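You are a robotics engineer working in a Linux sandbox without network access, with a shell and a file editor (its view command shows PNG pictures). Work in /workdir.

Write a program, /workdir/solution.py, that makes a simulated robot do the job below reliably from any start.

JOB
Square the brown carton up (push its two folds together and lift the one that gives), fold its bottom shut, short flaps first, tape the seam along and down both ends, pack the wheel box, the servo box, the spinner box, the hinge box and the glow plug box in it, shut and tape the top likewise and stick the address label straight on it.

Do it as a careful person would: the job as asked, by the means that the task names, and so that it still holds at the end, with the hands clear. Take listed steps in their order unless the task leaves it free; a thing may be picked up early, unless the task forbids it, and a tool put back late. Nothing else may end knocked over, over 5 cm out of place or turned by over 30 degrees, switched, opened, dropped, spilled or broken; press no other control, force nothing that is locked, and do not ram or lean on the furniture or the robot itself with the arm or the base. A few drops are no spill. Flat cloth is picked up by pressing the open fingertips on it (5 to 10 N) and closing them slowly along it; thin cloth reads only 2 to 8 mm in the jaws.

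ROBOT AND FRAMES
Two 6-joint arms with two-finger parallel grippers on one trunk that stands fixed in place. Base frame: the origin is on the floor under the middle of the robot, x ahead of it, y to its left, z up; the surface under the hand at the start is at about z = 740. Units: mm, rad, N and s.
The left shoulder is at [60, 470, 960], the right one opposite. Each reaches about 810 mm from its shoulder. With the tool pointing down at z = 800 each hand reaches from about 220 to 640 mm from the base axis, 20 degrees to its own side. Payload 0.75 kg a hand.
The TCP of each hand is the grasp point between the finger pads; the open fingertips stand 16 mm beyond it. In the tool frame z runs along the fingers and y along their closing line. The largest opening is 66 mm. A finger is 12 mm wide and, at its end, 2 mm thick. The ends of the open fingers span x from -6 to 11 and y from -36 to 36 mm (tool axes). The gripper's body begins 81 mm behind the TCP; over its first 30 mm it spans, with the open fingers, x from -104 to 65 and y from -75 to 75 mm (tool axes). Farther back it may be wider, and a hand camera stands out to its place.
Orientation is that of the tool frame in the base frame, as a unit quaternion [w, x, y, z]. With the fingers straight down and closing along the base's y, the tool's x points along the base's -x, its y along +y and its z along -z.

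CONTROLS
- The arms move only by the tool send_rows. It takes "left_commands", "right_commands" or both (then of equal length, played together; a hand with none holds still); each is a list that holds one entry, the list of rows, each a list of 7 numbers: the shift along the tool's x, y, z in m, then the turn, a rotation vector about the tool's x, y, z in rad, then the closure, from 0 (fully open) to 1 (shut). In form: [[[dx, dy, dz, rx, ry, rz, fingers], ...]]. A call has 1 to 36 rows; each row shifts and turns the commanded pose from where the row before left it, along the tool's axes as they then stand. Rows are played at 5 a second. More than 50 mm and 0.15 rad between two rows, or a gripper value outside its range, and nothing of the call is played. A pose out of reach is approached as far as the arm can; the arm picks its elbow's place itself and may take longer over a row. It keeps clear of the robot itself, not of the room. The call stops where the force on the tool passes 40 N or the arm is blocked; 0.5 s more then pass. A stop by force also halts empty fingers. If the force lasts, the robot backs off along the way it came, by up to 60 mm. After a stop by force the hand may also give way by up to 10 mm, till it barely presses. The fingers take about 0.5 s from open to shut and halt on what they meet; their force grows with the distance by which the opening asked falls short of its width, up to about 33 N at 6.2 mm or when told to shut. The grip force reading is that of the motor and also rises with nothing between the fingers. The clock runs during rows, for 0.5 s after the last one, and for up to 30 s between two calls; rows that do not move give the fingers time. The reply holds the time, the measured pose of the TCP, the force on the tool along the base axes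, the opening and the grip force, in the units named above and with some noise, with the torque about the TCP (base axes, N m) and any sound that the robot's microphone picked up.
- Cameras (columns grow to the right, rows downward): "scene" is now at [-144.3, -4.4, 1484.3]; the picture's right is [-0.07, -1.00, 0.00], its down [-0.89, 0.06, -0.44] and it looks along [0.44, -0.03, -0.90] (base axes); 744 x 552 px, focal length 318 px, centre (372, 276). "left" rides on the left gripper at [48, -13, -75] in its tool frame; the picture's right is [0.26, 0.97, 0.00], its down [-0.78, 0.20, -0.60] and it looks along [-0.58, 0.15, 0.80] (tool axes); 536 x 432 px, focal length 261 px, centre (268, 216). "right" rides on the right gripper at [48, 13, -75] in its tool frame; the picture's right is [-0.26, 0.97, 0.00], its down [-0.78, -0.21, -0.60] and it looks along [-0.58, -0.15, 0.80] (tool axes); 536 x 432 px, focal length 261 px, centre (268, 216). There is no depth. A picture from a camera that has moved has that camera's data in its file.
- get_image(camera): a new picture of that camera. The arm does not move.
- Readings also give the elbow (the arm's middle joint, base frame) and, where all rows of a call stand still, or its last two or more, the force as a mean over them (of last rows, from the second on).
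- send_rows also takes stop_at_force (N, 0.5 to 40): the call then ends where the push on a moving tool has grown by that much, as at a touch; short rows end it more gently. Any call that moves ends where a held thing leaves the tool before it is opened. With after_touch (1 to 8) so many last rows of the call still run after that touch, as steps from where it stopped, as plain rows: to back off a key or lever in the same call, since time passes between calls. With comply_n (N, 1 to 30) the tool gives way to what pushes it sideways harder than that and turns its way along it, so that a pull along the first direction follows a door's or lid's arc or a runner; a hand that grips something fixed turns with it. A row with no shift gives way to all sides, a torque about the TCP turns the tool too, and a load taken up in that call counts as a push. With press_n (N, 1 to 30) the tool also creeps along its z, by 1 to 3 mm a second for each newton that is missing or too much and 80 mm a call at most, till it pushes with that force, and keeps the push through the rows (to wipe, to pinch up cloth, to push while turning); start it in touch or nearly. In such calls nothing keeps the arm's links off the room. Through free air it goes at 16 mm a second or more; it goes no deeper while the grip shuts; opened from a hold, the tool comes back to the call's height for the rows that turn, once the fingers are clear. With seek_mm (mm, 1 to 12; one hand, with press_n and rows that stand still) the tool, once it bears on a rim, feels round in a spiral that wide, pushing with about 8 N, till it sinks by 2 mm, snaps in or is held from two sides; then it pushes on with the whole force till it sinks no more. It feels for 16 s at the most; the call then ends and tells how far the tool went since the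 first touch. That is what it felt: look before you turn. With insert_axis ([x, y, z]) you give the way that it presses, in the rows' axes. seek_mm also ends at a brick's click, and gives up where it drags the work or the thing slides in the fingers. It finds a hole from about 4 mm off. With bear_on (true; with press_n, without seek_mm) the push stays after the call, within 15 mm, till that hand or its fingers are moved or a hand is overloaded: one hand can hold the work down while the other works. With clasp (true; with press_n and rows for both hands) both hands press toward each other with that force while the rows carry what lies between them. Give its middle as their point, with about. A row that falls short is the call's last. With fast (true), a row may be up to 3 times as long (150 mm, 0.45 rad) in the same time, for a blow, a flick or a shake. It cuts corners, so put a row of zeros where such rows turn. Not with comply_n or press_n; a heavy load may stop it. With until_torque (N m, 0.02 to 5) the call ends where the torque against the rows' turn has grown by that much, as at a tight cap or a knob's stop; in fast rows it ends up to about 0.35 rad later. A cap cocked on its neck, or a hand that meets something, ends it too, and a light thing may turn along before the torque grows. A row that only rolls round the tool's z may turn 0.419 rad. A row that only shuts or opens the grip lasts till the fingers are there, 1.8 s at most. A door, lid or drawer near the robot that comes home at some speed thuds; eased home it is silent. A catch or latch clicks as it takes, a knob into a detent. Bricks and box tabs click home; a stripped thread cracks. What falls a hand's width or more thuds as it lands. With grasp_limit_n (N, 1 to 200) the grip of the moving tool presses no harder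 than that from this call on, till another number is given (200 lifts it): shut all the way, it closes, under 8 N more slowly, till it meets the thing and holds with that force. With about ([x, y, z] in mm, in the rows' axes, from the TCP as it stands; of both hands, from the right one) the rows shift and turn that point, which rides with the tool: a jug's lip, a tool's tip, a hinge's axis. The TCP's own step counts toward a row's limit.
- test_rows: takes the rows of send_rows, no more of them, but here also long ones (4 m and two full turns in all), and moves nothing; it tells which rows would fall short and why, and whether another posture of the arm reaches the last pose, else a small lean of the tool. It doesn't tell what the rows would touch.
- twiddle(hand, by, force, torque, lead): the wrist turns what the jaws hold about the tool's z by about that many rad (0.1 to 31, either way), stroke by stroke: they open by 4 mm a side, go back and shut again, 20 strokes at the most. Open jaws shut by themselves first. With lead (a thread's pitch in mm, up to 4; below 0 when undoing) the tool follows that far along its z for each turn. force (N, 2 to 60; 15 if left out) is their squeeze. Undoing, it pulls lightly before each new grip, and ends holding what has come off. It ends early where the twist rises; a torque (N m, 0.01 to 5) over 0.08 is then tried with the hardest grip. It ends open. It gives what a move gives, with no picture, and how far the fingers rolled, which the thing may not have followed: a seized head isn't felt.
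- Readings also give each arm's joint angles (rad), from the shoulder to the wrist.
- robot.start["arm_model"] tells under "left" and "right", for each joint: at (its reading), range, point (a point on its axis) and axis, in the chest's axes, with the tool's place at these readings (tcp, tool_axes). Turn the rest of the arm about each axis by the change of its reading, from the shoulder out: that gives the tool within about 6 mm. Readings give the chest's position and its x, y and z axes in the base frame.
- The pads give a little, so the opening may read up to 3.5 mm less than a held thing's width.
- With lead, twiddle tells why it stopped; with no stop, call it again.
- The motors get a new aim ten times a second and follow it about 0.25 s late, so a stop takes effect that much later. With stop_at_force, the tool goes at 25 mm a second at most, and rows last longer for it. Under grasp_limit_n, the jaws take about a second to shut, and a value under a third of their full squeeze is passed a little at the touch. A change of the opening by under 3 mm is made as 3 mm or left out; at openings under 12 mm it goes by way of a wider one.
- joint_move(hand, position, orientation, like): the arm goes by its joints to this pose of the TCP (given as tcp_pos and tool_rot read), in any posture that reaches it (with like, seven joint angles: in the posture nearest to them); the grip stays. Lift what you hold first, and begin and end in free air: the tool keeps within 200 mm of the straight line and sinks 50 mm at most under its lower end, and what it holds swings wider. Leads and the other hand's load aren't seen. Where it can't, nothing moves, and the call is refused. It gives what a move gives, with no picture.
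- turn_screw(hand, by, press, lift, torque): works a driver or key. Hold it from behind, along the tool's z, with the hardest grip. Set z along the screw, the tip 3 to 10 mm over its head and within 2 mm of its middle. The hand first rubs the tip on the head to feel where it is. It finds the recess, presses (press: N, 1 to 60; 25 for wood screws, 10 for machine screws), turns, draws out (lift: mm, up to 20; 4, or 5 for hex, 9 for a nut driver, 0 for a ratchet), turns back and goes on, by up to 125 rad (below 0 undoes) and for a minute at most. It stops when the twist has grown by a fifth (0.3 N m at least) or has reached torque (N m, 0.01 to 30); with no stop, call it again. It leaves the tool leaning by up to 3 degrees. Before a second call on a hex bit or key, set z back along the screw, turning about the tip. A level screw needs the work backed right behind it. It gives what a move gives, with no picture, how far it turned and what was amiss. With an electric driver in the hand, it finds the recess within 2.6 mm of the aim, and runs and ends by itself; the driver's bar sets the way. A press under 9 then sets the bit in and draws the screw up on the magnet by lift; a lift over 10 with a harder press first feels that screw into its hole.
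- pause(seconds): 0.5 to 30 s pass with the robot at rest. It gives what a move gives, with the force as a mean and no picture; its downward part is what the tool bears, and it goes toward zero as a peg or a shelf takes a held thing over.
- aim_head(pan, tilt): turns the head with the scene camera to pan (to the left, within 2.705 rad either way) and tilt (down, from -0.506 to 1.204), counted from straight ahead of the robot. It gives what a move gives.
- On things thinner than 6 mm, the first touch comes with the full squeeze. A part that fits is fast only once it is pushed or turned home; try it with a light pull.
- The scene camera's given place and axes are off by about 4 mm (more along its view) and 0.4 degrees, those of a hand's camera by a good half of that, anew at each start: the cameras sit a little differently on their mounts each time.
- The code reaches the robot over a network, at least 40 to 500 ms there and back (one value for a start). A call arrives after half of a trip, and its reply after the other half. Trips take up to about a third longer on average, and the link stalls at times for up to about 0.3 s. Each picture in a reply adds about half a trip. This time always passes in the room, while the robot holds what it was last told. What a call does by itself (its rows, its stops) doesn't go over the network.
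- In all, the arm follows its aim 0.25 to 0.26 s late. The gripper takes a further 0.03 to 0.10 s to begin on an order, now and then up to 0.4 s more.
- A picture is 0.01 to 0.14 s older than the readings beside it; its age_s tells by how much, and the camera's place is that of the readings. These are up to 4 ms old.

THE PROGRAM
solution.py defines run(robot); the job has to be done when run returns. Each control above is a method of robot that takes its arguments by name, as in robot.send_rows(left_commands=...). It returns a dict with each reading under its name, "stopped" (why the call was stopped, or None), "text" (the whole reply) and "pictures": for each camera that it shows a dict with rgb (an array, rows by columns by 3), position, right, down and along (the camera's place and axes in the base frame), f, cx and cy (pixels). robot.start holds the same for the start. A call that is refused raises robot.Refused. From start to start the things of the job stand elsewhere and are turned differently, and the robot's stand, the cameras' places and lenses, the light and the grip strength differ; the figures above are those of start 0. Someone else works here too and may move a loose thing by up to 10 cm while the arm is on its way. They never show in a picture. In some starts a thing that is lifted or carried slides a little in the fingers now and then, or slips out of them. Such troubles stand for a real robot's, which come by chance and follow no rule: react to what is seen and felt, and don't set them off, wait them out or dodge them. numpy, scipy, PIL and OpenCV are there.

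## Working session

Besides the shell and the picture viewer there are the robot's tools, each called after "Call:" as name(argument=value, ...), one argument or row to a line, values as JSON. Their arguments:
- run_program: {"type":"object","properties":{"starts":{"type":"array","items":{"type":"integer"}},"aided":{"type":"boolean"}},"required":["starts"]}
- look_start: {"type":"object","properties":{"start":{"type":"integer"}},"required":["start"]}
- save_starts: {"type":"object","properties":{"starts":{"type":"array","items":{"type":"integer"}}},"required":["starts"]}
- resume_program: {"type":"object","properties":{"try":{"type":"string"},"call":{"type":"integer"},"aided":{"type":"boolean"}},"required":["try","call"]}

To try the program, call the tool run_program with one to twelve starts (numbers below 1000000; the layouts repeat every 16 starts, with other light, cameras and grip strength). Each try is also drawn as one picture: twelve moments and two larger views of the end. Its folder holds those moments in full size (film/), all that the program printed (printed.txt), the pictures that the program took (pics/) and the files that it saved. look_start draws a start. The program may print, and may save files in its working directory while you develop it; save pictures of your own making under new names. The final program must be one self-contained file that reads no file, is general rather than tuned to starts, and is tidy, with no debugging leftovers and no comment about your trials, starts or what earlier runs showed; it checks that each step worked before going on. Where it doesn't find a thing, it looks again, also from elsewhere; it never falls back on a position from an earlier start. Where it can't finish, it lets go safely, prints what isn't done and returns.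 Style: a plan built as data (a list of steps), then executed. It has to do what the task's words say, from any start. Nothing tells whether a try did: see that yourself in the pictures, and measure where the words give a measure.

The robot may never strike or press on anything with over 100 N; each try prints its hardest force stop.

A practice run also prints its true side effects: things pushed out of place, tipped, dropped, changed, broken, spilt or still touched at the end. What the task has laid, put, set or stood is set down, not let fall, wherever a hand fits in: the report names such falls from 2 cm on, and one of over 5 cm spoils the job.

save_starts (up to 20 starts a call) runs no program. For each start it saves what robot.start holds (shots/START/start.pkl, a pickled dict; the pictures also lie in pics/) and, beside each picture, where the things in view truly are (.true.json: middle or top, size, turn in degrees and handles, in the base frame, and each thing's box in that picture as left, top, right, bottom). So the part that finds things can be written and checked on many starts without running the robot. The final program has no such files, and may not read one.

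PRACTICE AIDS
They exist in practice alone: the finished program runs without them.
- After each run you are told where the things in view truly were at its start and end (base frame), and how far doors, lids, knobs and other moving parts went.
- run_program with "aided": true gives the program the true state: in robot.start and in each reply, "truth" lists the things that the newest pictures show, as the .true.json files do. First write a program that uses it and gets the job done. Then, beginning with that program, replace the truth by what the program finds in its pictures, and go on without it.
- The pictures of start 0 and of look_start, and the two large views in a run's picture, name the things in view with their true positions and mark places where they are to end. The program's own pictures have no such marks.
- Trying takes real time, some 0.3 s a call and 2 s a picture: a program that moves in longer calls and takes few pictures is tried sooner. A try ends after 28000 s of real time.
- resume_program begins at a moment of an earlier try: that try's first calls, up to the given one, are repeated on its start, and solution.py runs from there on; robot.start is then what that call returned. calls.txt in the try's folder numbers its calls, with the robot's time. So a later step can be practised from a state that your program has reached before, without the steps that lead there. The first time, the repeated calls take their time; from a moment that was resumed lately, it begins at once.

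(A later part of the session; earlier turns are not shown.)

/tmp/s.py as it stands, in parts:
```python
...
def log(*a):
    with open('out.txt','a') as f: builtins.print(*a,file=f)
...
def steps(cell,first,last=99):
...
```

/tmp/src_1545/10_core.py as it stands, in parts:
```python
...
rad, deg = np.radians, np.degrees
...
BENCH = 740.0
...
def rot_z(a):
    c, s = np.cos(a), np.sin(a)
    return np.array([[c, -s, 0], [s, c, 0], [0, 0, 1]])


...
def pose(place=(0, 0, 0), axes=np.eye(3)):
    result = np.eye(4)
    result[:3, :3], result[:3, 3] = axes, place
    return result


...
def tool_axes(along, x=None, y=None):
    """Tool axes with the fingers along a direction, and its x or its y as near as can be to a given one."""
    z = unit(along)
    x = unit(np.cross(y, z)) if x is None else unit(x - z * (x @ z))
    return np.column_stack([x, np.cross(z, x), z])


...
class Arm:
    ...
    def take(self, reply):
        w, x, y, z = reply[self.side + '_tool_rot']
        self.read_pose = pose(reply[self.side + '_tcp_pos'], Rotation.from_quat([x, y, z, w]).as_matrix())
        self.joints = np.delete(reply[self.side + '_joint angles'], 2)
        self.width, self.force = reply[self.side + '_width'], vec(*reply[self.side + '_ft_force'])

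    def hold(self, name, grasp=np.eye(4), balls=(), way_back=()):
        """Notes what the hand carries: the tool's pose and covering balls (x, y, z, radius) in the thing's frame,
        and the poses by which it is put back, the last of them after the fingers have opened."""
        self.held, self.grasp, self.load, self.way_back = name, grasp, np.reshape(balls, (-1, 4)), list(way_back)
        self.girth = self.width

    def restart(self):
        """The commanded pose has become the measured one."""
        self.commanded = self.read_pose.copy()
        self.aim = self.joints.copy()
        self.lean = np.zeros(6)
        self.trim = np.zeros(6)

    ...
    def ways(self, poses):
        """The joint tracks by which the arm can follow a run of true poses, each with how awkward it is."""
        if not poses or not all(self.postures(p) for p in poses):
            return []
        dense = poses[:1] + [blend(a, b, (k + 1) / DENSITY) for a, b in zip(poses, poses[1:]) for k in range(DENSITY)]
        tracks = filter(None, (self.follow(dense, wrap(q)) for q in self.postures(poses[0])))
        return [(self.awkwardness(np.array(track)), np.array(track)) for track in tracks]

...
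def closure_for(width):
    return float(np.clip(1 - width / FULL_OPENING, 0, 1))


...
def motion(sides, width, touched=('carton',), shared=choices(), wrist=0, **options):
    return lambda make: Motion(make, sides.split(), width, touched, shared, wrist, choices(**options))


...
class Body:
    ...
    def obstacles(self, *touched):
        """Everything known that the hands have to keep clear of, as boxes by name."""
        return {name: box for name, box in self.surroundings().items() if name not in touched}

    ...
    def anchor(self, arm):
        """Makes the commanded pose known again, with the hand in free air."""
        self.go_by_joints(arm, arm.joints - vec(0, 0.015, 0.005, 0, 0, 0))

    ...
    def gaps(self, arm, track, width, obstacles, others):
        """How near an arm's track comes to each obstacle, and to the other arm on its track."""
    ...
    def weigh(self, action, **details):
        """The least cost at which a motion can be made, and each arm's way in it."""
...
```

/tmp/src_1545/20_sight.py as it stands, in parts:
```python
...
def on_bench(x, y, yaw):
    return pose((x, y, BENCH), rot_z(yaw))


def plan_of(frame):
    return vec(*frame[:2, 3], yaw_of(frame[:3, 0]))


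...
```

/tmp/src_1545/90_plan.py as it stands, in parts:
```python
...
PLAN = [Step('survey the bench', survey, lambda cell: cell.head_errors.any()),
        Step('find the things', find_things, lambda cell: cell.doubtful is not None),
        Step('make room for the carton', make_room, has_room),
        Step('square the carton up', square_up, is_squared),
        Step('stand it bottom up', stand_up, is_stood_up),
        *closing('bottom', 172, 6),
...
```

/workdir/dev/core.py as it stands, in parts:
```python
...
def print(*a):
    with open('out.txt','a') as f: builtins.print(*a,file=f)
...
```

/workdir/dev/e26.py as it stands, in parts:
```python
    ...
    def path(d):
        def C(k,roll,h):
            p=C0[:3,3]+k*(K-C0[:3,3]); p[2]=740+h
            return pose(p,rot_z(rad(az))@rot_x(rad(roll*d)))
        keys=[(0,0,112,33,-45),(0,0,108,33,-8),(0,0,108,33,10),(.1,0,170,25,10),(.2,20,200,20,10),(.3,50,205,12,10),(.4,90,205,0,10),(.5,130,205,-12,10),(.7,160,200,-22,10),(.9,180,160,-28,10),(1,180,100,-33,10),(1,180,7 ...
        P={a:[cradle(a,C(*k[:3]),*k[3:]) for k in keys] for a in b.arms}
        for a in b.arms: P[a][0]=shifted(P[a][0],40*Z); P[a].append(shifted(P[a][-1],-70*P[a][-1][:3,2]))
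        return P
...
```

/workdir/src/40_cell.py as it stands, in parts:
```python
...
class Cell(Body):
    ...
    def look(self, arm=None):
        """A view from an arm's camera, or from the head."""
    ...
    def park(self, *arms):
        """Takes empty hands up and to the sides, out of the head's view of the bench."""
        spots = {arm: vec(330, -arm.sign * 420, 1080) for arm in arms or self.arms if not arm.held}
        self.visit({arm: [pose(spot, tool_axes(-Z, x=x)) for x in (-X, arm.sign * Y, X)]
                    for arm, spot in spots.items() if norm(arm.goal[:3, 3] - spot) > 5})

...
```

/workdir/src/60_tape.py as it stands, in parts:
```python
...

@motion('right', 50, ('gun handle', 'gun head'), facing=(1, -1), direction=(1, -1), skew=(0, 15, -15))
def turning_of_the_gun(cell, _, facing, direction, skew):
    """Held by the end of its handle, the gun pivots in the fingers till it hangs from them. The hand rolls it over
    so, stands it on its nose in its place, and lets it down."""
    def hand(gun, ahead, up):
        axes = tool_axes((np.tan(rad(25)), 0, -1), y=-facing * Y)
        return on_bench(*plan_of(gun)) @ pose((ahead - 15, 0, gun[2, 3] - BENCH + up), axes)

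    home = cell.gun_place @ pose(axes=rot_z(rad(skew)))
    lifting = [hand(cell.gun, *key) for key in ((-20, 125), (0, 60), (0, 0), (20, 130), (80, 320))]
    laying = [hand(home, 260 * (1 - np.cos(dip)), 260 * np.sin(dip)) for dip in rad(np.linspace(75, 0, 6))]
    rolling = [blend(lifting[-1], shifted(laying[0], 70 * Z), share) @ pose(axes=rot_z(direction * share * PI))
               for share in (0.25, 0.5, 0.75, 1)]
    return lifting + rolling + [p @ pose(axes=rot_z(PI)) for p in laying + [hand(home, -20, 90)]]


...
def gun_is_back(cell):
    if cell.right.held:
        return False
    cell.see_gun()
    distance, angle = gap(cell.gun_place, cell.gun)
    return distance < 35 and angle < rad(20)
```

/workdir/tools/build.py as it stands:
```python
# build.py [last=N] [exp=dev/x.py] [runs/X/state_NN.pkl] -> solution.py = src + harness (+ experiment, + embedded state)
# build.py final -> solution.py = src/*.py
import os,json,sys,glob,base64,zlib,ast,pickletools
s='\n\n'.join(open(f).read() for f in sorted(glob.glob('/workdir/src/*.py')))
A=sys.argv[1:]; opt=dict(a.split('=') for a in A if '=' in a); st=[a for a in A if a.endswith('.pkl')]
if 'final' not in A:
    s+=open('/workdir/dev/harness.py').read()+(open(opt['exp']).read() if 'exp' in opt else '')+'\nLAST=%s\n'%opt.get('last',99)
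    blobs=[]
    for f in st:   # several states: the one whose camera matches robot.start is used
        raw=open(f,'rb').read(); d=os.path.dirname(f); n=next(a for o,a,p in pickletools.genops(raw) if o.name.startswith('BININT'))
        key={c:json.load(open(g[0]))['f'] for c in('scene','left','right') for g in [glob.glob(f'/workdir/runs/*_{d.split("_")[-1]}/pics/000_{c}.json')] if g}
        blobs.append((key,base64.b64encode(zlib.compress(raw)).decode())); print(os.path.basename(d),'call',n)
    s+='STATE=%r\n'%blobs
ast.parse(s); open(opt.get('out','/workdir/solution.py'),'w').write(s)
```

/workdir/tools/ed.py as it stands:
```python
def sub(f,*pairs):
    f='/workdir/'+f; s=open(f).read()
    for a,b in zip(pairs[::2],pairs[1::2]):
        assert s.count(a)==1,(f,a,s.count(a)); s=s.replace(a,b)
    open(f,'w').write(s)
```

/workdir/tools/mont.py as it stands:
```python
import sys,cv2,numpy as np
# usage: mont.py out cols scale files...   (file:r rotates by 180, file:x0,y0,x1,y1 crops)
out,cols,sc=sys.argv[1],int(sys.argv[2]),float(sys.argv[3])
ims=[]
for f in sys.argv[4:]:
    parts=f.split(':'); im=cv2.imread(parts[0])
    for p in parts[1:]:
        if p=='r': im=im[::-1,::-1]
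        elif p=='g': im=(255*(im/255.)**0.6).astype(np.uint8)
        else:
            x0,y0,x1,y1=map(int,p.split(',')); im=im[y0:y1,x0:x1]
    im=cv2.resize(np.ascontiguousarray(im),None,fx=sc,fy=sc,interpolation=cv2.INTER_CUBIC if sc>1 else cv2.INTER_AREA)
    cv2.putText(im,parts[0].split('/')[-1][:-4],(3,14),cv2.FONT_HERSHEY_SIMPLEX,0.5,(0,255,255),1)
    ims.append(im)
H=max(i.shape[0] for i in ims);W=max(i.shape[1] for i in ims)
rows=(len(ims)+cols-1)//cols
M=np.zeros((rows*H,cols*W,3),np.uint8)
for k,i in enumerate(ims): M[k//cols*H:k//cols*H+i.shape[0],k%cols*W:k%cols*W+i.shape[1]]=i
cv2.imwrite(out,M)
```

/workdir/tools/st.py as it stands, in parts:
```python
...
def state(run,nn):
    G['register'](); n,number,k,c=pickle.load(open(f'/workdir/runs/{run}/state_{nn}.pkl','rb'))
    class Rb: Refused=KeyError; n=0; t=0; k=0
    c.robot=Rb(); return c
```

```bash
cd /workdir; cat src/40_cell.py
```

```text
# ---------------------------------------------------------------- the robot with what it knows of the bench

HEAD_PAN, HEAD_TILT = -0.1, 0.9

# From where (x, y, z) a hand's camera looks at which point (x, y) of the mat, y toward the arm's own side, and
# the camera's roll in degrees. They differ so that every joint's zero shows.
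OUTLOOKS = [(-110, 150, 290, 30, 50, -160), (-180, 330, 310, -90, 200, -140), (-40, 340, 230, -90, 90, -70),
            (-170, 190, 240, -10, 80, -50), (-130, 190, 280, -40, 190, 50), (-110, 120, 300, -50, 30, 80),
            (-170, 350, 270, 10, 200, 70), (-30, 380, 280, 10, 30, 120)]


class Cell(Body):
    """Looks for the things of the job and remembers where they are."""

    def __init__(self, robot):
        super().__init__(robot)
        self.mounts = {arm: View(robot.start['pictures'][arm.side], arm).mount for arm in self.arms}
        self.head_errors = np.zeros(6)
        self.greys = {}
        self.doubtful = self.mat = self.carton = self.gun = self.gun_place = self.label = self.label_on_top = None
        self.boxes = {}  # those on the bench: frame and size as they lie
        self.attempt = 0  # how often the present step has failed

    @property
    def taping_place(self):
        """Where the right arm can run the gun over the carton, clear of the leaflet and of the bench's front edge."""
        return vec(np.clip(380, self.mat[0, 3] - 85, self.mat[0, 3] - 20), -92, rad(140))

    @property
    def packing_place(self):
        """Where the left arm can reach all over the carton's floor."""
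        x, shoulder = np.clip(355, self.mat[0, 3] - 85, self.mat[0, 3] - 20), self.left.shoulder
        return vec(x, shoulder[1] - np.sqrt(540 ** 2 - (x - shoulder[0]) ** 2), rad(67))

    def leaflet(self, thickness):
        return block((0, -210, 0), (thickness, 210, 320), self.mat @ pose((LEAFLET_FOOT, 20, 0), rot_y(0.42)))

    def surroundings(self):
        known = super().surroundings()
        if self.mat is not None:
            known['leaflet'] = self.leaflet(80)
            known['wall'] = block((275, -1500, 0), (600, 1500, 1500), self.mat)
            known['side table'] = block((-400, -1400, 0), (300, -660, 110), self.mat)
        if self.carton:
            known['carton'] = self.carton.bounds
        if self.gun is not None and self.right.held != 'tape gun':
            known['gun handle'] = block((-58, -12, -GUN_HEIGHT), (80, 12, 18), self.gun)
            known['gun head'] = block((76, -46, -GUN_HEIGHT), (250, 82, 27), self.gun)
        if self.label is not None:
            known['feeder'] = block(FEEDER[0, 0], FEEDER[0, -1], self.label)
            known['label'] = block(-LABEL_HALF - Z, LABEL_HALF + Z, self.label)
        for name, (frame, lie) in self.boxes.items():
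            if name != self.left.held:
                known[name] = block(lie * (-0.5, -0.5, 0), lie * (0.5, 0.5, 1), frame)
        return known

    def look(self, arm=None):
        """A view from an arm's camera, or from the head."""
        camera, self.trail = arm.side if arm else 'scene', []
        picture = self.call('get_image', camera=camera)['pictures'][camera]
        centres, radii = zip(*(each.balls(each.joints) for each in self.arms))
        view = View(picture, arm, (np.vstack(centres), np.concatenate(radii)))
        if self.mat is not None:
            view.screens = (STAND, self.leaflet(20))
        if not arm:
            view.pose = view.placed(self.head_errors)
            view.doubtful = view.doubtful if self.doubtful is None else self.doubtful
        return view.balance(self.greys[camera]) if camera in self.greys else view

    def camera_at(self, arm, eye, target, roll):
        """The tool pose from which the hand's camera looks at a target."""
        return pose(eye, tool_axes(target - eye, y=heading(roll))) @ inverse(self.mounts[arm])

    def park(self, *arms):
        """Takes empty hands up and to the sides, out of the head's view of the bench."""
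        spots = {arm: vec(330, -arm.sign * 420, 1080) for arm in arms or self.arms if not arm.held}
        self.visit({arm: [pose(spot, tool_axes(-Z, x=x)) for x in (-X, arm.sign * Y, X)]
                    for arm, spot in spots.items() if norm(arm.goal[:3, 3] - spot) > 5})

    def hands_are_clear(self):
        return all(not arm.held and min(self.gaps(arm, arm.joints[None], None, self.obstacles(), ()).values()) > 30
                   for arm in self.arms)

    def find(self, name, finder, arm, near):
        """What a finder makes of the head's view; failing that, with the hands out of the way; failing that, of an
        arm's views from several sides of a point."""
        def views():
            yield self.look()
            self.park()
            yield self.look()
            toward = yaw_of(arm.shoulder - near)
            for turn in (0, 0.8, -0.8):
                eye = near + 130 * heading(toward + turn) + 300 * Z
                if not arm.held and self.visit({arm: [self.camera_at(arm, eye, near, toward + turn + roll)
                                                      for roll in (PI, 2, -2, 0)]}, {arm: FULL_OPENING}):
                    yield self.look(arm)

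        for view in views():
            found = finder(view)
            if found is not None:
                return found
        raise Trouble(f'the {name} is not to be seen')

    def see_carton(self, *others):
        """Finds the carton, which is about as it is taken to be, or in one of some other states."""
        self.carton = self.find('carton', lambda view: find_carton(view, (self.carton, *others)),
                                self.right, self.carton.base[:3, 3])
        return self.carton

    def carton_stays(self):
        """Whether the carton is still where it was last seen; if not, it is found again."""
        seen = self.carton.fitted(self.look())
        distance, angle = gap(seen.frame, self.carton.frame)
        if seen.support > 0.55 and distance < 7 and angle < 0.07:
            return True
        self.park()
        self.see_carton()
        return False

    def box_in(self, view, name, region):
        if self.carton:
            view.doubtful = np.maximum(view.doubtful, view.covered_by(self.carton.shape, 3))
        return find_box(view, name, region, self.mat)

    def see_box(self, name, view=None):
        region = self.mat @ pose((60, 200, 0)), (260, 420)
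        self.boxes[name] = (view and self.box_in(view, name, region)) or self.find(
            name, lambda seen: self.box_in(seen, name, region), self.left, apply(self.mat, (0, 380, 0)))

    def see_gun(self):
        def anywhere(view):
            found = (find_gun(view, (self.mat @ pose((60, y, 0)), (230, 170)), side)
                     for side in (1, -1) for y in (-440, -600, -250, -60))
            return next((frame for frame in found if frame is not None), None)

        self.gun = self.find('tape gun', anywhere, self.right, apply(self.mat, (90, -440, 0)))

    def see_label(self):
        region = self.mat @ pose((120, -320, 0)), (170, 100)
        self.label = self.find('label', lambda view: find_label(view, region), self.right, region[0][:3, 3])

    def approach(self, action, stays=None, **details):
        """Swings to the start of the best ways and looks whether the thing to be handled (the carton, unless another
        look is given) stays where it was. Plans anew if not. Returns the ways, with their runs brought up to date."""
        for _ in range(3):
            ways, self.trail = self.choose(action, **details), []
            self.swing(ways, dict.fromkeys(ways, action.width))
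            if (stays or self.carton_stays)():
                if any(gap(arm.goal, way.run[0])[0] > 30 for arm, way in ways.items()):
                    self.swing(ways, dict.fromkeys(ways, action.width))
                ways = {arm: way._replace(run=action.make(self, arm, **way.option)) for arm, way in ways.items()}
                if all(arm.ways(way.run) for arm, way in ways.items()):
                    return ways
        raise Trouble(f'the {action.touched[0]} keeps turning up elsewhere')


def survey(cell):
    """Finds the mat and the flat carton, and calibrates the cameras and arms by them."""
    for arm in cell.arms:
        cell.anchor(arm)
    cell.call('aim_head', pan=HEAD_PAN, tilt=HEAD_TILT)
    cell.park()
    scene = cell.look()
    cell.greys['scene'] = bench_grey([scene])
    cell.mat = find_mat(scene.balance(cell.greys['scene']))
    cell.carton = Carton('lying', plan_of(cell.mat), FLAT)
    if cell.carton.sought(scene).support < 0.5:
        raise Trouble('the flat carton is not to be seen')
    cell.carton = cell.carton.sought(scene)
    views = []
    for x, y, z, to_x, to_y, roll in OUTLOOKS:
        x = max(x, 235 - cell.mat[0, 3])  # nearer than that, a hand would meet its own shoulder
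        spots = {arm: [cell.camera_at(arm, apply(cell.mat, (x, -arm.sign * y, z)),
                                      apply(cell.mat, (to_x, -arm.sign * to_y, 0)), -arm.sign * rad(roll))]
                 for arm in cell.arms}
        views += [cell.look(arm) for arm in cell.visit(spots)]
    for arm in cell.arms:
        cell.greys[arm.side] = bench_grey([view for view in views if view.arm is arm])
    views = [scene] + [view.balance(cell.greys[view.arm.side]) for view in views]
    cell.mat, errors, agreeing = calibrate(views, cell.mat, cell.carton.plan)
    if agreeing['scene'] < 80 or min(agreeing[arm.side] for arm in cell.arms) < 400:
        raise Trouble('the cameras do not agree on the mat')
    cell.head_errors = errors['scene']
    for arm in cell.arms:
        arm.errors = errors[arm.side]
    cell.park()


def find_things(cell):
    """Finds the things of the job, and notes what else looks like card to the head."""
    scene = cell.look()
    cell.see_carton()
    for name in BOXES:
        cell.see_box(name, scene)
    cell.see_gun()
    cell.gun_place = cell.gun
    cell.see_label()
    drawings = (cardlike(scene) > 0.3) & (scene.covered_by(cell.carton.shape, 4) == 0)
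    drawings &= scene.covered_by(apply(cell.leaflet(20)[0], SIGNS * cell.leaflet(20)[1])[None]) > 0
    cell.doubtful = np.float32(cv2.dilate(np.uint8(drawings), np.ones((7, 7), np.uint8)))
```

```bash
cd /workdir; grep -n "== 9\|== 10" -A22 runs/126_start171/out.txt | cut -c1-170 | sed -n 1,50p; grep -n "def restart\|def take\|def hold\|def anchor" -A14 src/10_core.py | head -90
```

```text
170:== 9 put the tape gun back after the bottom (call 154, 331s, cpu 25)
171-    look v044s 155 
172-   gun (array([ 0.2, -1.1,  3.7]), array([ 0. , -0.8,  0. ]))
173-    m 156  333s r[ 547 -194 1143] e[-1.4 -2.2 -3.5] 0.9 F[ 2  1 -4] w21.8 g33
174-     TEXT 157 ['heard: thud', 'stopped in row 32 (right hand): the held thing left the tool; the commanded pose is now the measured one']
175-  TROUBLE a move was cut short: stopped in row 32 (right hand): the held thing left the tool; the commanded pose is now the measured one
176-    m 157  340s r[ 411 -543  771] e[ 34.7 -54.1 197.1] 69.7 F[-3  0 -1] w0.0 g18
177-    m 160  344s l[ 329  423 1082] e[-0.  -0.3  0. ] 0.0 F[2 0 0] w20.0 g0 r[ 446 -597  968] e[ 0.1 -0.   0.2] 0.2 F[-1  0 -2] w20.0 g0
178-    m 161  345s l[ 328  423 1142] e[ 0.6 -0.1 -0.2] 0.5 F[-5  1 -6] w20.0 g0
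179-    m 162  347s r[ 458 -586 1140] e[ 2.   0.2 -1.2] 0.3 F[-12   2  -7] w20.0 g0
180-    look v045s 163 
181-    m 164  352s l[ 330  420 1080] e[-2.  -2.1  2.1] 0.7 F[5 0 2] w20.0 g0 r[ 330 -420 1080] e[-0.2  1.   1.9] 0.6 F[6 1 4] w20.0 g0
182-    look v046s 165 
183-    m 166  354s r[ 404 -514  956] e[ 0.4 -0.3  0.2] 0.2 F[-7  1 -1] w66.0 g0
184-    look v047r 167 
185-    m 168  356s r[ 424 -589  956] e[ 0.6 -0.7  1.4] 0.3 F[-7  2 -1] w66.0 g0
186-    look v048r 169 
187-    m 170  360s r[ 444 -447  956] e[ 2.2 -0.8  1. ] 0.4 F[-6 -1 -1] w66.0 g0
188-    look v049r 171 
189-  TROUBLE the tape gun is not to be seen
190-    look v050s 172 
191-    m 173  362s r[ 330 -420 1080] e[ 2.3 -0.1  1.7] 0.6 F[6 0 2] w66.0 g0
192-    look v051s 174 
--
252:== 10 make sure of the bottom tape's hidden end (call 226, 422s, cpu 31)
253-    m 227  426s r[ 537 -214  944] e[ 1.8  0.2 -2.7] 0.5 F[-13  -5  -3] w66.0 g0
254-    look v080r 228 
255-   tape [133 136 140 154]
256-== 11 turn the carton over (call 228, 426s, cpu 31)
257-   way roll_over l {'steeper': 0, 'direction': -1} cost 10.2 slack 0.06 q5 0.40 q3 2.04 {}
258-   way roll_over r {'steeper': 12, 'direction': -1} cost 6.0 slack 0.56 q5 0.91 q3 1.44 {}
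259-    m 229  434s l[318  69 892] e[ 2.1  0.5 -0.5] 0.1 F[-2  4  2] w66.0 g0 r[ 479 -237  896] e[ 1.3  0.  -1.3] 0.6 F[ 0 -1  2] w66.0 g0
260-    look v081s 230 
261-    m 232  446s l[328 212 862] e[ 1.3 -0.5  0.8] 0.4 F[ 4 -3 -2] w66.0 g0 r[ 382 -176  862] e[ 0.4  1.4 -2.5] 0.5 F[ 7  2 -5] w66.0 g0
262-    look v082s 233 
263-   carton upright [358.  19.] az 64 corner 93 [1. 1. 1. 1.] sup 0.98
264-== 12 spread its long flaps (call 233, 446s, cpu 32)
265-   way push_outward l {'lean': 28} cost 3.1 slack 0.90 q5 0.67 q3 1.62 {}
266-   way push_outward r {'lean': 28} cost 2.9 slack 0.30 q5 0.73 q3 1.15 {}
267-    m 234  454s l[313  53 972] e[ 1.   0.5 -1.4] 0.4 F[-5  6 -2] w0.0 g22 r[404 -14 972] e[-0.5  1.2 -1.9] 0.4 F[-5 -7  0] w0.0 g23
268-    look v083s 235 
269-    m 236  460s l[273  72 980] e[-0.7 -0.7  1.2] 0.3 F[-1  0 -4] w0.0 g22 r[444 -34 980] e[ 0.2  1.4 -5.6] 0.5 F[-1 -1 -5] w0.0 g23
270-    look v084s 237 
271-   carton upright [360.  19.] az 65 corner 93 [-46.   0. -48.   1.] sup 1.00
272-== 13 pack the wheel box (call 237, 460s, cpu 34)
273-    m 238  465s r[ 330 -420 1080] e[ 0.9 -0.4  1.9] 0.9 F[6 0 2] w0.0 g23
274-   way grasp_of_a_box l {'quarter': 0, 'name': 'wheel box'} cost 2.2 slack 0.42 q5 1.19 q3 1.23 {}
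183:    def take(self, reply):
184-        w, x, y, z = reply[self.side + '_tool_rot']
185-        self.read_pose = pose(reply[self.side + '_tcp_pos'], Rotation.from_quat([x, y, z, w]).as_matrix())
186-        self.joints = np.delete(reply[self.side + '_joint angles'], 2)
187-        self.width, self.force = reply[self.side + '_width'], vec(*reply[self.side + '_ft_force'])
188-
189:    def hold(self, name, grasp=np.eye(4), balls=(), way_back=()):
190-        """Notes what the hand carries: the tool's pose and covering balls (x, y, z, radius) in the thing's frame,
191-        and the poses by which it is put back, the last of them after the fingers have opened."""
192-        self.held, self.grasp, self.load, self.way_back = name, grasp, np.reshape(balls, (-1, 4)), list(way_back)
193-        self.girth = self.width
194-
195:    def restart(self):
196-        """The commanded pose has become the measured one."""
197-        self.commanded = self.read_pose.copy()
198-        self.aim = self.joints.copy()
199-        self.lean = np.zeros(6)
200-        self.trim = np.zeros(6)
201-
202-    def chain(self, q):
203-        """Elbow, wrist and tool pose of the ideal arm."""
204-        s = self.sign
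205-        upper = rot_z(s * q[0]) @ rot_y(q[1])
206-        fore = upper @ rot_y(q[2])
207-        elbow = self.shoulder + upper @ UPPER_ARM
208-        wrist = elbow + FOREARM * fore[:, 2]
209-        axes = fore @ rot_z(s * q[3]) @ rot_y(q[4]) @ rot_z(s * q[5])
--
390:    def anchor(self, arm):
391-        """Makes the commanded pose known again, with the hand in free air."""
392-        self.go_by_joints(arm, arm.joints - vec(0, 0.015, 0.005, 0, 0, 0))
393-
394-    def play(self, tracks, widths=None):
395-        """Plays joint tracks, one entry a row."""
396-        count = max(len(track) for track in tracks.values())
397-        tracks = {arm: list(track) + [track[-1]] * (count - len(track)) for arm, track in tracks.items()}
398-        poses, closures, strides, before = {}, {}, [], {arm: (arm.aim, arm.closure) for arm in self.arms}
399-        for arm, track in tracks.items():
400-            strides.append(np.abs(np.diff(track, axis=0, prepend=[arm.aim])).max(1))
401-            poses[arm] = [arm.commanded] + [arm.ideal(arm.command_for(q)) for q in track]
402-            width = (widths or {}).get(arm)
403-            closures[arm] = ([arm.closure] * count if width is None else
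404-                             [closure_for(w) for w in np.broadcast_to(width, count)])
```

```bash
cd /workdir; cat > dev/x31.py <<'E'
def experiment(cell,number):
    S=cell.robot.start; cell.robot.n=165
    for a in cell.arms:
        a.take(S); a.restart(); a.hold(None); a.closure=closure_for(20)
    for a in cell.arms: cell.anchor(a)
    cell.park()
    step=PLAN[9]
    log('back',gun_is_back(cell),plan_of(cell.gun),cell.gun[2])
    steps(cell,9,10)
    cell.look()
E
python3 tools/build.py last=11 exp=dev/x31.py runs/126_start171/state_09.pkl; cat tools/st.py; python3 tools/mont.py /tmp/m.png 2 1 runs/126_start171/v046s.png runs/126_start171/v047r.png runs/126_start171/v048r.png runs/126_start171/v049r.png
```

```text
126_start171 call 154
# helper: from st import *; c=state('064_start15','05')  -> cell with dry Body (no robot)
import sys,os
_a=sys.argv; sys.argv=['dry']; exec(open('/workdir/tools/dry.py').read().split("if __name__=='__main__'")[0]); sys.argv=_a
def state(run,nn):
    G['register'](); n,number,k,c=pickle.load(open(f'/workdir/runs/{run}/state_{nn}.pkl','rb'))
    class Rb: Refused=KeyError; n=0; t=0; k=0
    c.robot=Rb(); return c
```

View /tmp/m.png

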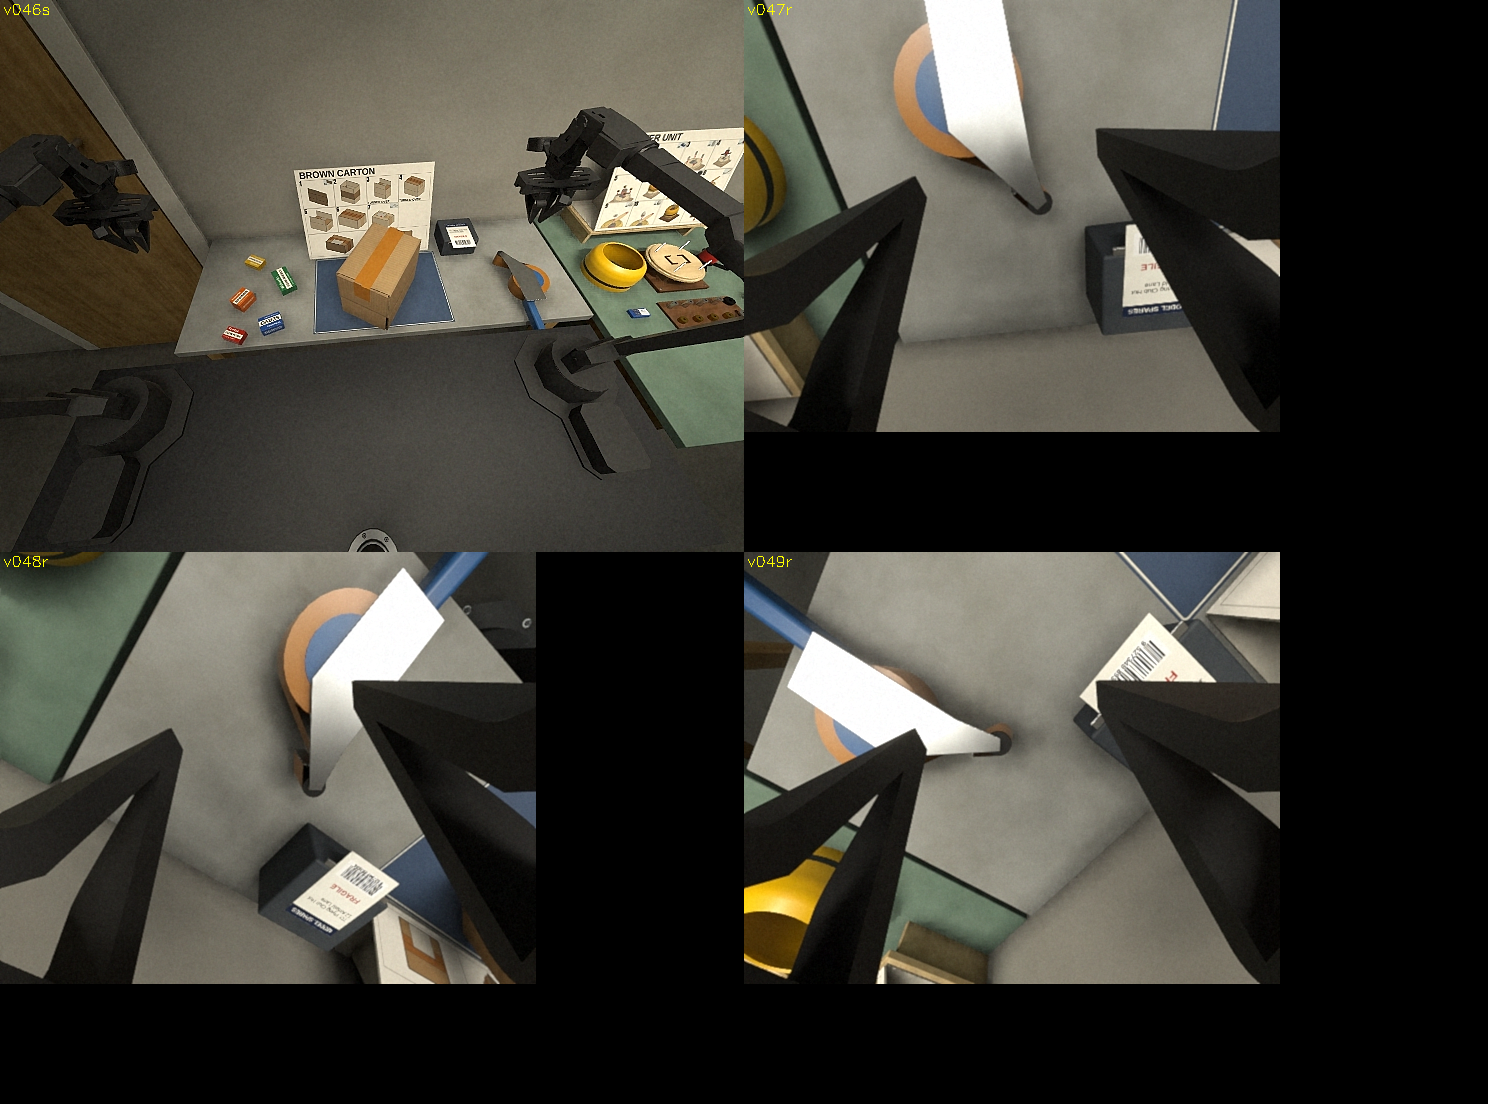

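```bash
cd /workdir; cat /tmp/t.py; cat > /tmp/t2.py <<'E'
import sys; sys.path.insert(0,'/workdir/tools')
from st import *
c=state('126_start171','09')
globals().update(G)
c.right.hold(None)
print(plan_of(c.gun_place), c.gun_place[2,3], c.mat[:3,3])
for x,y,yaw in((240,-522,-4),(270,-522,-4),(300,-522,-4),(340,-560,20),(340,-500,-40),(300,-480,-60)):
    c.gun=pose((x,y,765),rot_z(rad(yaw))@np.diag([1,-1,-1]))
    try:
        w=c.weigh(turning_of_the_gun)
        print(x,y,yaw,w[0],w[1] and w[1][c.right].option)
    except Exception as e: print(x,y,yaw,repr(e))
E
python3 /tmp/t2.py; grep -n "def weigh" -B2 -A48 src/10_core.py
```

```text
exec(open('/workdir/tools/vw.py').read())
import glob,time
_a=adjust
def adjust(*a):
    r=_a(*a); print('      counts',r[1].tolist()); return r
_s=search
def search(*a):
    r=_s(*a); print('      search',r[0][:3,3].round(),round(r[1],2)); return r
for run,names in (('126_start171','v038s v045s v046s v047r v048r v049r'),):
  for n in names.split():
    v,d=view(run,n)
    for side in (1,-1):
      for y in (-440,-600,-250,-60):
        t=time.time(); g=find_gun(v,(d['mat']@pose((60,y,0)),(230,170)),side)
        if g is not None: print(n,side,y,plan_of(g)[:2].round(),deg(plan_of(g)[2]).round(1),g[2,3],'%.2f'%(time.time()-t)); break
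[ 362.1 -546.9    0.1] 769.0 [415.1 -87.3 740. ]
240 -522 -4 inf None
270 -522 -4 inf None
300 -522 -4 inf None
340 -560 20 10.887937450287938 {'facing': -1, 'direction': 1, 'skew': 15}
340 -500 -40 9.980814978808066 {'facing': 1, 'direction': 1, 'skew': 15}
300 -480 -60 9.261183650789732 {'facing': 1, 'direction': 1, 'skew': 15}
522-        return best
523-
524:    def weigh(self, action, **details):
525-        """The least cost at which a motion can be made, and each arm's way in it."""
526-        arms = [getattr(self, side) for side in action.sides]
527-        least, best = np.inf, None
528-        for handicap, common in action.shared:
529-            if handicap + 2 > least:
530-                break
531-            ways, others = {}, [self.other(arms[0]).aim] if len(arms) == 1 and 'other arm' not in action.touched else ()
532-            for arm in arms:
533-                way = self.best_way(arm, action, others, **common, **details)
534-                if not way:
535-                    break
536-                ways[arm], others = way, way.track
537-            cost = handicap + sum(way.cost for way in ways.values())
538-            if len(ways) == len(arms) and cost < least:
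539-                least, best = cost, ways
540-        return least, best
541-
542-    def choose(self, action, **details):
543-        ways = self.weigh(action, **details)[1]
544-        if not ways:
545-            raise Trouble(f'no way is found for the {action.make.__name__.replace("_", " ")}')
546-        return ways
547-
548-    def supposing(self, **changes):
549-        """A copy to plan with, in which some things are otherwise."""
550-        supposed = copy(self)
551-        vars(supposed).update(changes)
552-        return supposed
553-
554-    def visit(self, targets, widths=None):
555-        """Swings each hand that can get there to the best of some poses. Returns the arms that went."""
556-        ways = {arm: self.best_way(arm, motion(arm.side, None, (), target=poses)(lambda *_, target: [target]))
557-                for arm, poses in targets.items()}
558-        ways = {arm: way for arm, way in ways.items() if way}
559-        if ways:
560-            self.trail = []
561-            self.swing(ways, widths)
562-        return list(ways)
563-
564-    def pinch(self, name, widths, tolerance):
565-        """Shuts hands on a thing, of which each is to find a known width between its fingers."""
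566-        self.grip(dict.fromkeys(widths, 0))
567-        if any(abs(arm.width - width) > tolerance for arm, width in widths.items()):
568-            raise Mishap(f'the fingers have missed the {name}')
569-
570-    def make_sure_of(self, arm):
571-        """Checks, in free air, that a hand still has what it took."""
572-        name = arm.held
```

```bash
cd /workdir; grep -n "def best_way" -A42 src/10_core.py; grep -n "HELD_AT =\|^HANDLE\|^NOSE\|ROLL_MIDDLE =\|GUN_HEIGHT =\|^ROLLER\|^TAPE\|HELD_AT," src/*.py | head; sed -n 72,125p src/30_finders.py
```

```text
509:    def best_way(self, arm, action, others=(), **details):
510-        """Of the runs that a motion's options give, the one that suits the arm best and leaves it most room."""
511-        best, obstacles = None, self.obstacles(*action.touched)
512-        for handicap, option in action.options:
513-            if best and handicap + 1 > best.cost:
514-                break
515-            option = {**option, **details}
516-            run = action.make(self, arm, **option)
517-            for awkwardness, track in arm.ways(run):
518-                gaps = vec(*self.gaps(arm, track, action.width, obstacles, others).values())
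519-                cost = handicap + awkwardness + 0.4 * np.maximum(0, 12 - gaps).sum()
520-                if gaps.min() > -12 and action.wrist * track[0, 4] >= 0 and (best is None or cost < best.cost):
521-                    best = Way(option, run, track, cost)
522-        return best
523-
524-    def weigh(self, action, **details):
525-        """The least cost at which a motion can be made, and each arm's way in it."""
526-        arms = [getattr(self, side) for side in action.sides]
527-        least, best = np.inf, None
528-        for handicap, common in action.shared:
529-            if handicap + 2 > least:
530-                break
531-            ways, others = {}, [self.other(arms[0]).aim] if len(arms) == 1 and 'other arm' not in action.touched else ()
532-            for arm in arms:
533-                way = self.best_way(arm, action, others, **common, **details)
534-                if not way:
535-                    break
536-                ways[arm], others = way, way.track
537-            cost = handicap + sum(way.cost for way in ways.values())
538-            if len(ways) == len(arms) and cost < least:
539-                least, best = cost, ways
540-        return least, best
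541-
542-    def choose(self, action, **details):
543-        ways = self.weigh(action, **details)[1]
544-        if not ways:
545-            raise Trouble(f'no way is found for the {action.make.__name__.replace("_", " ")}')
546-        return ways
547-
548-    def supposing(self, **changes):
549-        """A copy to plan with, in which some things are otherwise."""
550-        supposed = copy(self)
551-        vars(supposed).update(changes)
src/30_finders.py:9:ROLL_MIDDLE, ROLLER, NOSE, HELD_AT = vec(131, 27.3, 0), vec(237, -32, 0), vec(245, -34, -29), vec(61, 0, 0)
src/30_finders.py:11:TAPE = np.array([np.vstack([rim - 25 * Z, rim + 23 * Z])  # on the roll, and from there round the roller
src/30_finders.py:13:HANDLE = np.array([[(x, s * y, k * z) for x in (-56, 70) for s in (1, -1) for k in (1, -1)
src/30_finders.py:15:GUN_HEIGHT = 29.0
    support, frame, lie = max(results, key=lambda result: result[0])
    surprising = view.arm and norm(frame[:2, 3] - region[0][:2, 3]) > 10  # from close by, glare can mislead
    return (frame, lie) if support > (0.56 if surprising else 0.45) else None


def lies_inside(view, name, carton):
    """Whether a box shows in the open carton. Those that are near the card's hue have a stronger colour than it."""
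    size, hue = BOXES[name]
    floor = apply(carton.base, grid(range(-100, 101, 5), range(-65, 66, 5), 10))
    card = np.median(view.at(floor, view.saturation)[view.at(floor, cardlike(view)) > 0.5])
    image = view.tint(hue, 8, 1.25 * card, 1.45 * card) if hue < 90 else view.tint(hue, 20, 0.18, 0.3)
    return densest(view, image * (view.light > 0.25), (carton.base, (96, 62)), size[2] + 5, 14)[1] > 0.15


def gun_sights(view):
    return [(view, edges_in(view.tint(31, 9, 0.5, 0.75))), (view, edges_in(view.tint(217, 18, 0.15, 0.4)))]


def find_roll(view, region, side):
    """The middle of the tape gun's roll, or None. On an overturned gun, the steel plate hides most of the blue hub."""
    if side > 0:
        hub, fullness = densest(view, view.tint(217, 18, 0.45, 0.65), region, 52, 24)
        return hub - 23 * Z if fullness > 0.4 else None
    orange = view.tint(31, 9, 0.5, 0.75)
    near = densest(view, orange, region, GUN_HEIGHT - 4, 30)[0]
    roll, support = search(view, orange, TAPE[:1] - ROLL_MIDDLE, pose(near), 60, [0], 3)
    return roll[:3, 3] if support > 0.3 else None


def find_gun(view, region, side):
    """The frame of the tape gun as it lies on the bench on its steel plate (side 1) or overturned (-1), or None."""
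    roll = find_roll(view, region, side)
    if roll is None:
        return None
    blue, yaws, lying = view.tint(217, 18, 0.2, 0.4), rad(np.arange(-180, 180, 3)), np.diag([1, side, side])
    frames = [tool_at(roll, rot_z(yaw) @ lying, ROLL_MIDDLE) for yaw in yaws]
    spine = np.array([apply(frame, grid(range(-40, 61, 5), [0], 14 * side)) for frame in frames])
    rough = plan_of(frames[np.argmax((view.at(spine, blue) * view.sees(spine)).sum(1))])

    def placed(plan):
        return pose((*plan[:2], roll[2]), rot_z(plan[2]) @ lying)

    def model(plan):
        return [(view.pose, apply(placed(plan), part)) for part in (TAPE[:1], HANDLE)]

    plan, counts = adjust(gun_sights(view), model, rough, vec(20, 20, 0.1), (16, 8, 4, 3) if view.arm else (5, 3, 2))
    return placed(plan) if (counts[:, 0] >= np.maximum(0.35 * counts[:, 1], 12)).all() else None


def find_held_gun(view, frame):
    """The frame of the tape gun in the hand, given where it would be had it not slid or twisted, or None."""
    def placed(values):
        return frame @ pose(HELD_AT + values[:3], rot_y(values[3])) @ pose(-HELD_AT)
```

```bash
cd /workdir; grep -n "def densest" -A16 src/*.py; python3 - <<'E'
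exec(open('/workdir/tools/ed.py').read())
sub('src/60_tape.py',
"""@motion('right', 50, ('gun handle', 'gun head'), facing=(1, -1), direction=(1, -1), skew=(0, 15, -15))
def turning_of_the_gun(cell, _, facing, direction, skew):""",
"""@motion('right', 50, ('gun handle', 'gun head'), tilt=(25, 0), facing=(1, -1), direction=(1, -1), skew=(0, 15, -15))
def turning_of_the_gun(cell, _, tilt, facing, direction, skew):""",
"""    def hand(gun, ahead, up):
        axes = tool_axes((np.tan(rad(25)), 0, -1), y=-facing * Y)
        return on_bench(*plan_of(gun)) @ pose((ahead - 15, 0, gun[2, 3] - BENCH + up), axes)
""",
"""    def hand(gun, ahead, up):
        axes = tool_axes((np.tan(rad(tilt)), 0, -1), y=-facing * Y)
        return on_bench(*plan_of(gun)) @ pose((ahead, 0, gun[2, 3] - BENCH + up), axes)
""",
"((-20, 125), (0, 60), (0, 0), (20, 130), (80, 320))","((0, 125), (0, 60), (0, 0), (20, 130), (80, 320))",
"hand(home, 260 * (1 - np.cos(dip)), 260 * np.sin(dip))","hand(home, 245 * (1 - np.cos(dip)), 245 * np.sin(dip))",
"hand(home, -20, 90)","hand(home, 0, 90)")
E
cat >> /tmp/t2.py <<'E'
c.gun=pose((240,-522,765),rot_z(rad(-4))@np.diag([1,-1,-1]))
a=c.right
for tilt in(25,0,-15):
  for f in(1,-1):
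    run=turning_of_the_gun.make(c,a,tilt,f,1,0)
    print(tilt,f,[len(a.ways(run[:k])) for k in range(1,len(run)+1)])
    for aw,tr in a.ways(run[:3])[:1]: print({k:round(v) for k,v in c.gaps(a,tr,50,c.obstacles('gun handle','gun head'),()).items() if v<20})
E
python3 /tmp/t2.py
```

```text
src/30_finders.py:23:def densest(view, image, region, height, blur):
src/30_finders.py-24-    """Where in a region (frame, half sizes) an image is fullest at some height over the bench, and how full."""
src/30_finders.py-25-    frame, half = region
src/30_finders.py-26-    xs, ys = (np.arange(-h, h + 1, 3) for h in half)
src/30_finders.py-27-    points = apply(frame, grid(xs, ys)).reshape(len(xs), len(ys), 3) * (1, 1, 0) + (BENCH + height) * Z
src/30_finders.py-28-    plan = cv2.GaussianBlur(view.at(points, image) * view.sees(points), (0, 0), blur / 3)
src/30_finders.py-29-    return points.reshape(-1, 3)[plan.argmax()], plan.max()
src/30_finders.py-30-
src/30_finders.py-31-
src/30_finders.py-32-def filled(view, image, middle, radius):
src/30_finders.py-33-    """The convex patch that the image's marks span within some distance of a point, and its middle at that height."""
src/30_finders.py-34-    patch = np.zeros(image.shape, np.uint8)
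src/30_finders.py-35-    size = view.focal * radius / ((middle - view.eye) @ view.pose[:3, 2])
src/30_finders.py-36-    cv2.circle(patch, view.project(middle).astype(int).tolist(), int(size), 1, -1)
src/30_finders.py-37-    _, parts, stats, _ = cv2.connectedComponentsWithStats(patch * (image > 0.5))
src/30_finders.py-38-    areas = stats[1:, cv2.CC_STAT_AREA]
src/30_finders.py-39-    patch[:] = 0
[ 362.1 -546.9    0.1] 769.0 [415.1 -87.3 740. ]
240 -522 -4 16.751943057800478 {'tilt': 0, 'facing': -1, 'direction': 1, 'skew': 15}
270 -522 -4 7.971464569236053 {'tilt': 0, 'facing': -1, 'direction': 1, 'skew': 15}
300 -522 -4 7.7695501349024685 {'tilt': 0, 'facing': -1, 'direction': 1, 'skew': 15}
340 -560 20 7.397781574410779 {'tilt': 0, 'facing': 1, 'direction': -1, 'skew': 0}
340 -500 -40 5.936008772790475 {'tilt': 0, 'facing': 1, 'direction': 1, 'skew': 0}
300 -480 -60 6.058823441450122 {'tilt': 0, 'facing': 1, 'direction': 1, 'skew': 0}
25 1 [2, 2, 1, 1, 1, 0, 0, 0, 0, 0, 0, 0, 0, 0, 0, 0]
{'own stand': -41}
25 -1 [2, 2, 1, 1, 0, 0, 0, 0, 0, 0, 0, 0, 0, 0, 0, 0]
{'own stand': -39}
0 1 [1, 1, 1, 1, 1, 0, 0, 0, 0, 0, 0, 0, 0, 0, 0, 0]
{'own stand': 4}
0 -1 [1, 1, 1, 1, 1, 1, 1, 1, 1, 1, 1, 1, 1, 1, 1, 1]
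{'own stand': -6}
-15 1 [1, 1, 1, 1, 1, 0, 0, 0, 0, 0, 0, 0, 0, 0, 0, 0]
{}
-15 -1 [1, 1, 1, 1, 1, 1, 1, 1, 0, 0, 0, 0, 0, 0, 0, 0]
{'own stand': 18}
```

```bash
cd /workdir; sed -i 's/tilt=(25, 0), facing=(1, -1), direction/tilt=(0, -15), facing=(1, -1), direction/' src/60_tape.py; python3 /tmp/t2.py | head -7; python3 tools/build.py last=11 exp=dev/x31.py runs/126_start171/state_09.pkl
```

```text
[ 362.1 -546.9    0.1] 769.0 [415.1 -87.3 740. ]
240 -522 -4 15.751943057800478 {'tilt': 0, 'facing': -1, 'direction': 1, 'skew': 15}
270 -522 -4 6.971464569236053 {'tilt': 0, 'facing': -1, 'direction': 1, 'skew': 15}
300 -522 -4 6.7695501349024685 {'tilt': 0, 'facing': -1, 'direction': 1, 'skew': 15}
340 -560 20 6.397781574410779 {'tilt': 0, 'facing': 1, 'direction': -1, 'skew': 0}
340 -500 -40 4.936008772790475 {'tilt': 0, 'facing': 1, 'direction': 1, 'skew': 0}
300 -480 -60 5.058823441450122 {'tilt': 0, 'facing': 1, 'direction': 1, 'skew': 0}
126_start171 call 154
```

Call:
resume_program(
  try="126_start171",
  call=165,
)

```text
start 171: the program ran to its end; ended at 463 s after 80 calls; force stops 0; side effects: sc gun is still touched; picture: runs/127_start171/film.png
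truly, at the start (base frame, mm): brown carton middle [420.0, -10.0, 742.0], turned -90.0 degrees; wheel box middle [415.0, 152.0, 753.0], turned 17.0 degrees; brown carton inside top [375.0, -10.0, 818.0], turned -90.0 degrees; servo box middle [301.0, 141.0, 755.0], turned 99.0 degrees; spinner box middle [399.0, 339.0, 760.0], turned -35.0 degrees; hinge box middle [558.0, 328.0, 750.0], turned 60.0 degrees; glow plug box middle [283.0, 345.0, 751.0], turned -114.0 degrees; address label middle [555.0, -375.0, 815.0], turned -90.0 degrees; brown carton back bottom flap middle [331.0, -160.0, 751.0], turned to 0.0 degrees (shut 90.0, open 0.0); brown carton back wall middle [420.0, -160.0, 751.0], turned to 178.0 degrees (shut 90.0, open 0.0); brown carton front bottom flap middle [331.0, -10.0, 742.0], turned to 0.0 degrees (shut 90.0, open 0.0); brown carton left bottom flap middle [335.0, 25.0, 748.0], turned to 0.0 degrees (shut 90.0, open 0.0); brown carton left wall middle [420.0, 25.0, 748.0], turned to 2.0 degrees (shut 90.0, open 0.0); brown carton back top flap middle [509.0, -160.0, 751.0], turned to 0.0 degrees (shut 90.0, open 0.0); brown carton front top flap middle [509.0, -10.0, 742.0], turned to 0.0 degrees (shut 90.0, open 0.0); brown carton left top flap middle [505.0, 25.0, 748.0], turned to 0.0 degrees (shut 90.0, open 0.0)
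truly, at the end (base frame, mm): brown carton middle [354.0, -146.0, 866.0], turned -32.0 degrees; wheel box middle [467.0, 222.0, 753.0], turned 27.0 degrees; brown carton inside top [394.0, -81.0, 911.0], turned -32.0 degrees; servo box middle [309.0, 245.0, 755.0], turned 109.0 degrees; spinner box middle [399.0, 339.0, 760.0], turned -35.0 degrees; hinge box middle [558.0, 328.0, 750.0], turned 60.0 degrees; glow plug box middle [283.0, 345.0, 751.0], turned -114.0 degrees; address label middle [555.0, -375.0, 815.0], turned -90.0 degrees; brown carton front bottom flap middle [374.0, -114.0, 917.0], turned to 90.3 degrees (shut 90.0, open 0.0); blue tape gun middle [271.0, -562.0, 767.0], turned -158.0 degrees; label feeder middle [581.0, -375.0, 777.0], turned -90.0 degrees; brown carton front top flap middle [354.0, -146.0, 778.0], turned to 0.7 degrees (shut 90.0, open 0.0); brown carton left bottom flap middle [333.0, -45.0, 911.0], turned to 92.7 degrees (shut 90.0, open 0.0); brown carton back bottom flap middle [420.0, -52.0, 917.0], turned to 90.4 degrees (shut 90.0, open 0.0); brown carton right top flap middle [492.0, -142.0, 782.0], turned to -0.0 degrees (shut 90.0, open 0.0); brown carton left wall middle [302.0, -24.0, 866.0], turned to 87.6 degrees (shut 90.0, open 0.0)
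truly, parts that move: brown carton back bottom flap turns from 90 (shut) to 0 (open) degrees: 0 at the start, -5.9 to 90.4 on the way, 90.4 at the end; brown carton back wall turns from 90 (shut) to 0 (open) degrees: 178 at the start, 47.1 to 178 on the way, 92.4 at the end; brown carton front bottom flap turns from 90 (shut) to 0 (open) degrees: 0 at the start, -0.3 to 90.4 on the way, 90.3 at the end; brown carton left bottom flap turns from 90 (shut) to 0 (open) degrees: 0 at the start, 0 to 154.9 on the way, 92.7 at the end; brown carton left wall turns from 90 (shut) to 0 (open) degrees: 2 at the start, 2 to 132.9 on the way, 87.6 at the end; brown carton back top flap turns from 90 (shut) to 0 (open) degrees: 0 at the start, 0 to 12.1 on the way, 0.6 at the end; brown carton front top flap turns from 90 (shut) to 0 (open) degrees: 0 at the start, -3.4 to 1.8 on the way, 0.7 at the end; brown carton left top flap turns from 90 (shut) to 0 (open) degrees: 0 at the start, 0 to 0 on the way, 0 at the end
```

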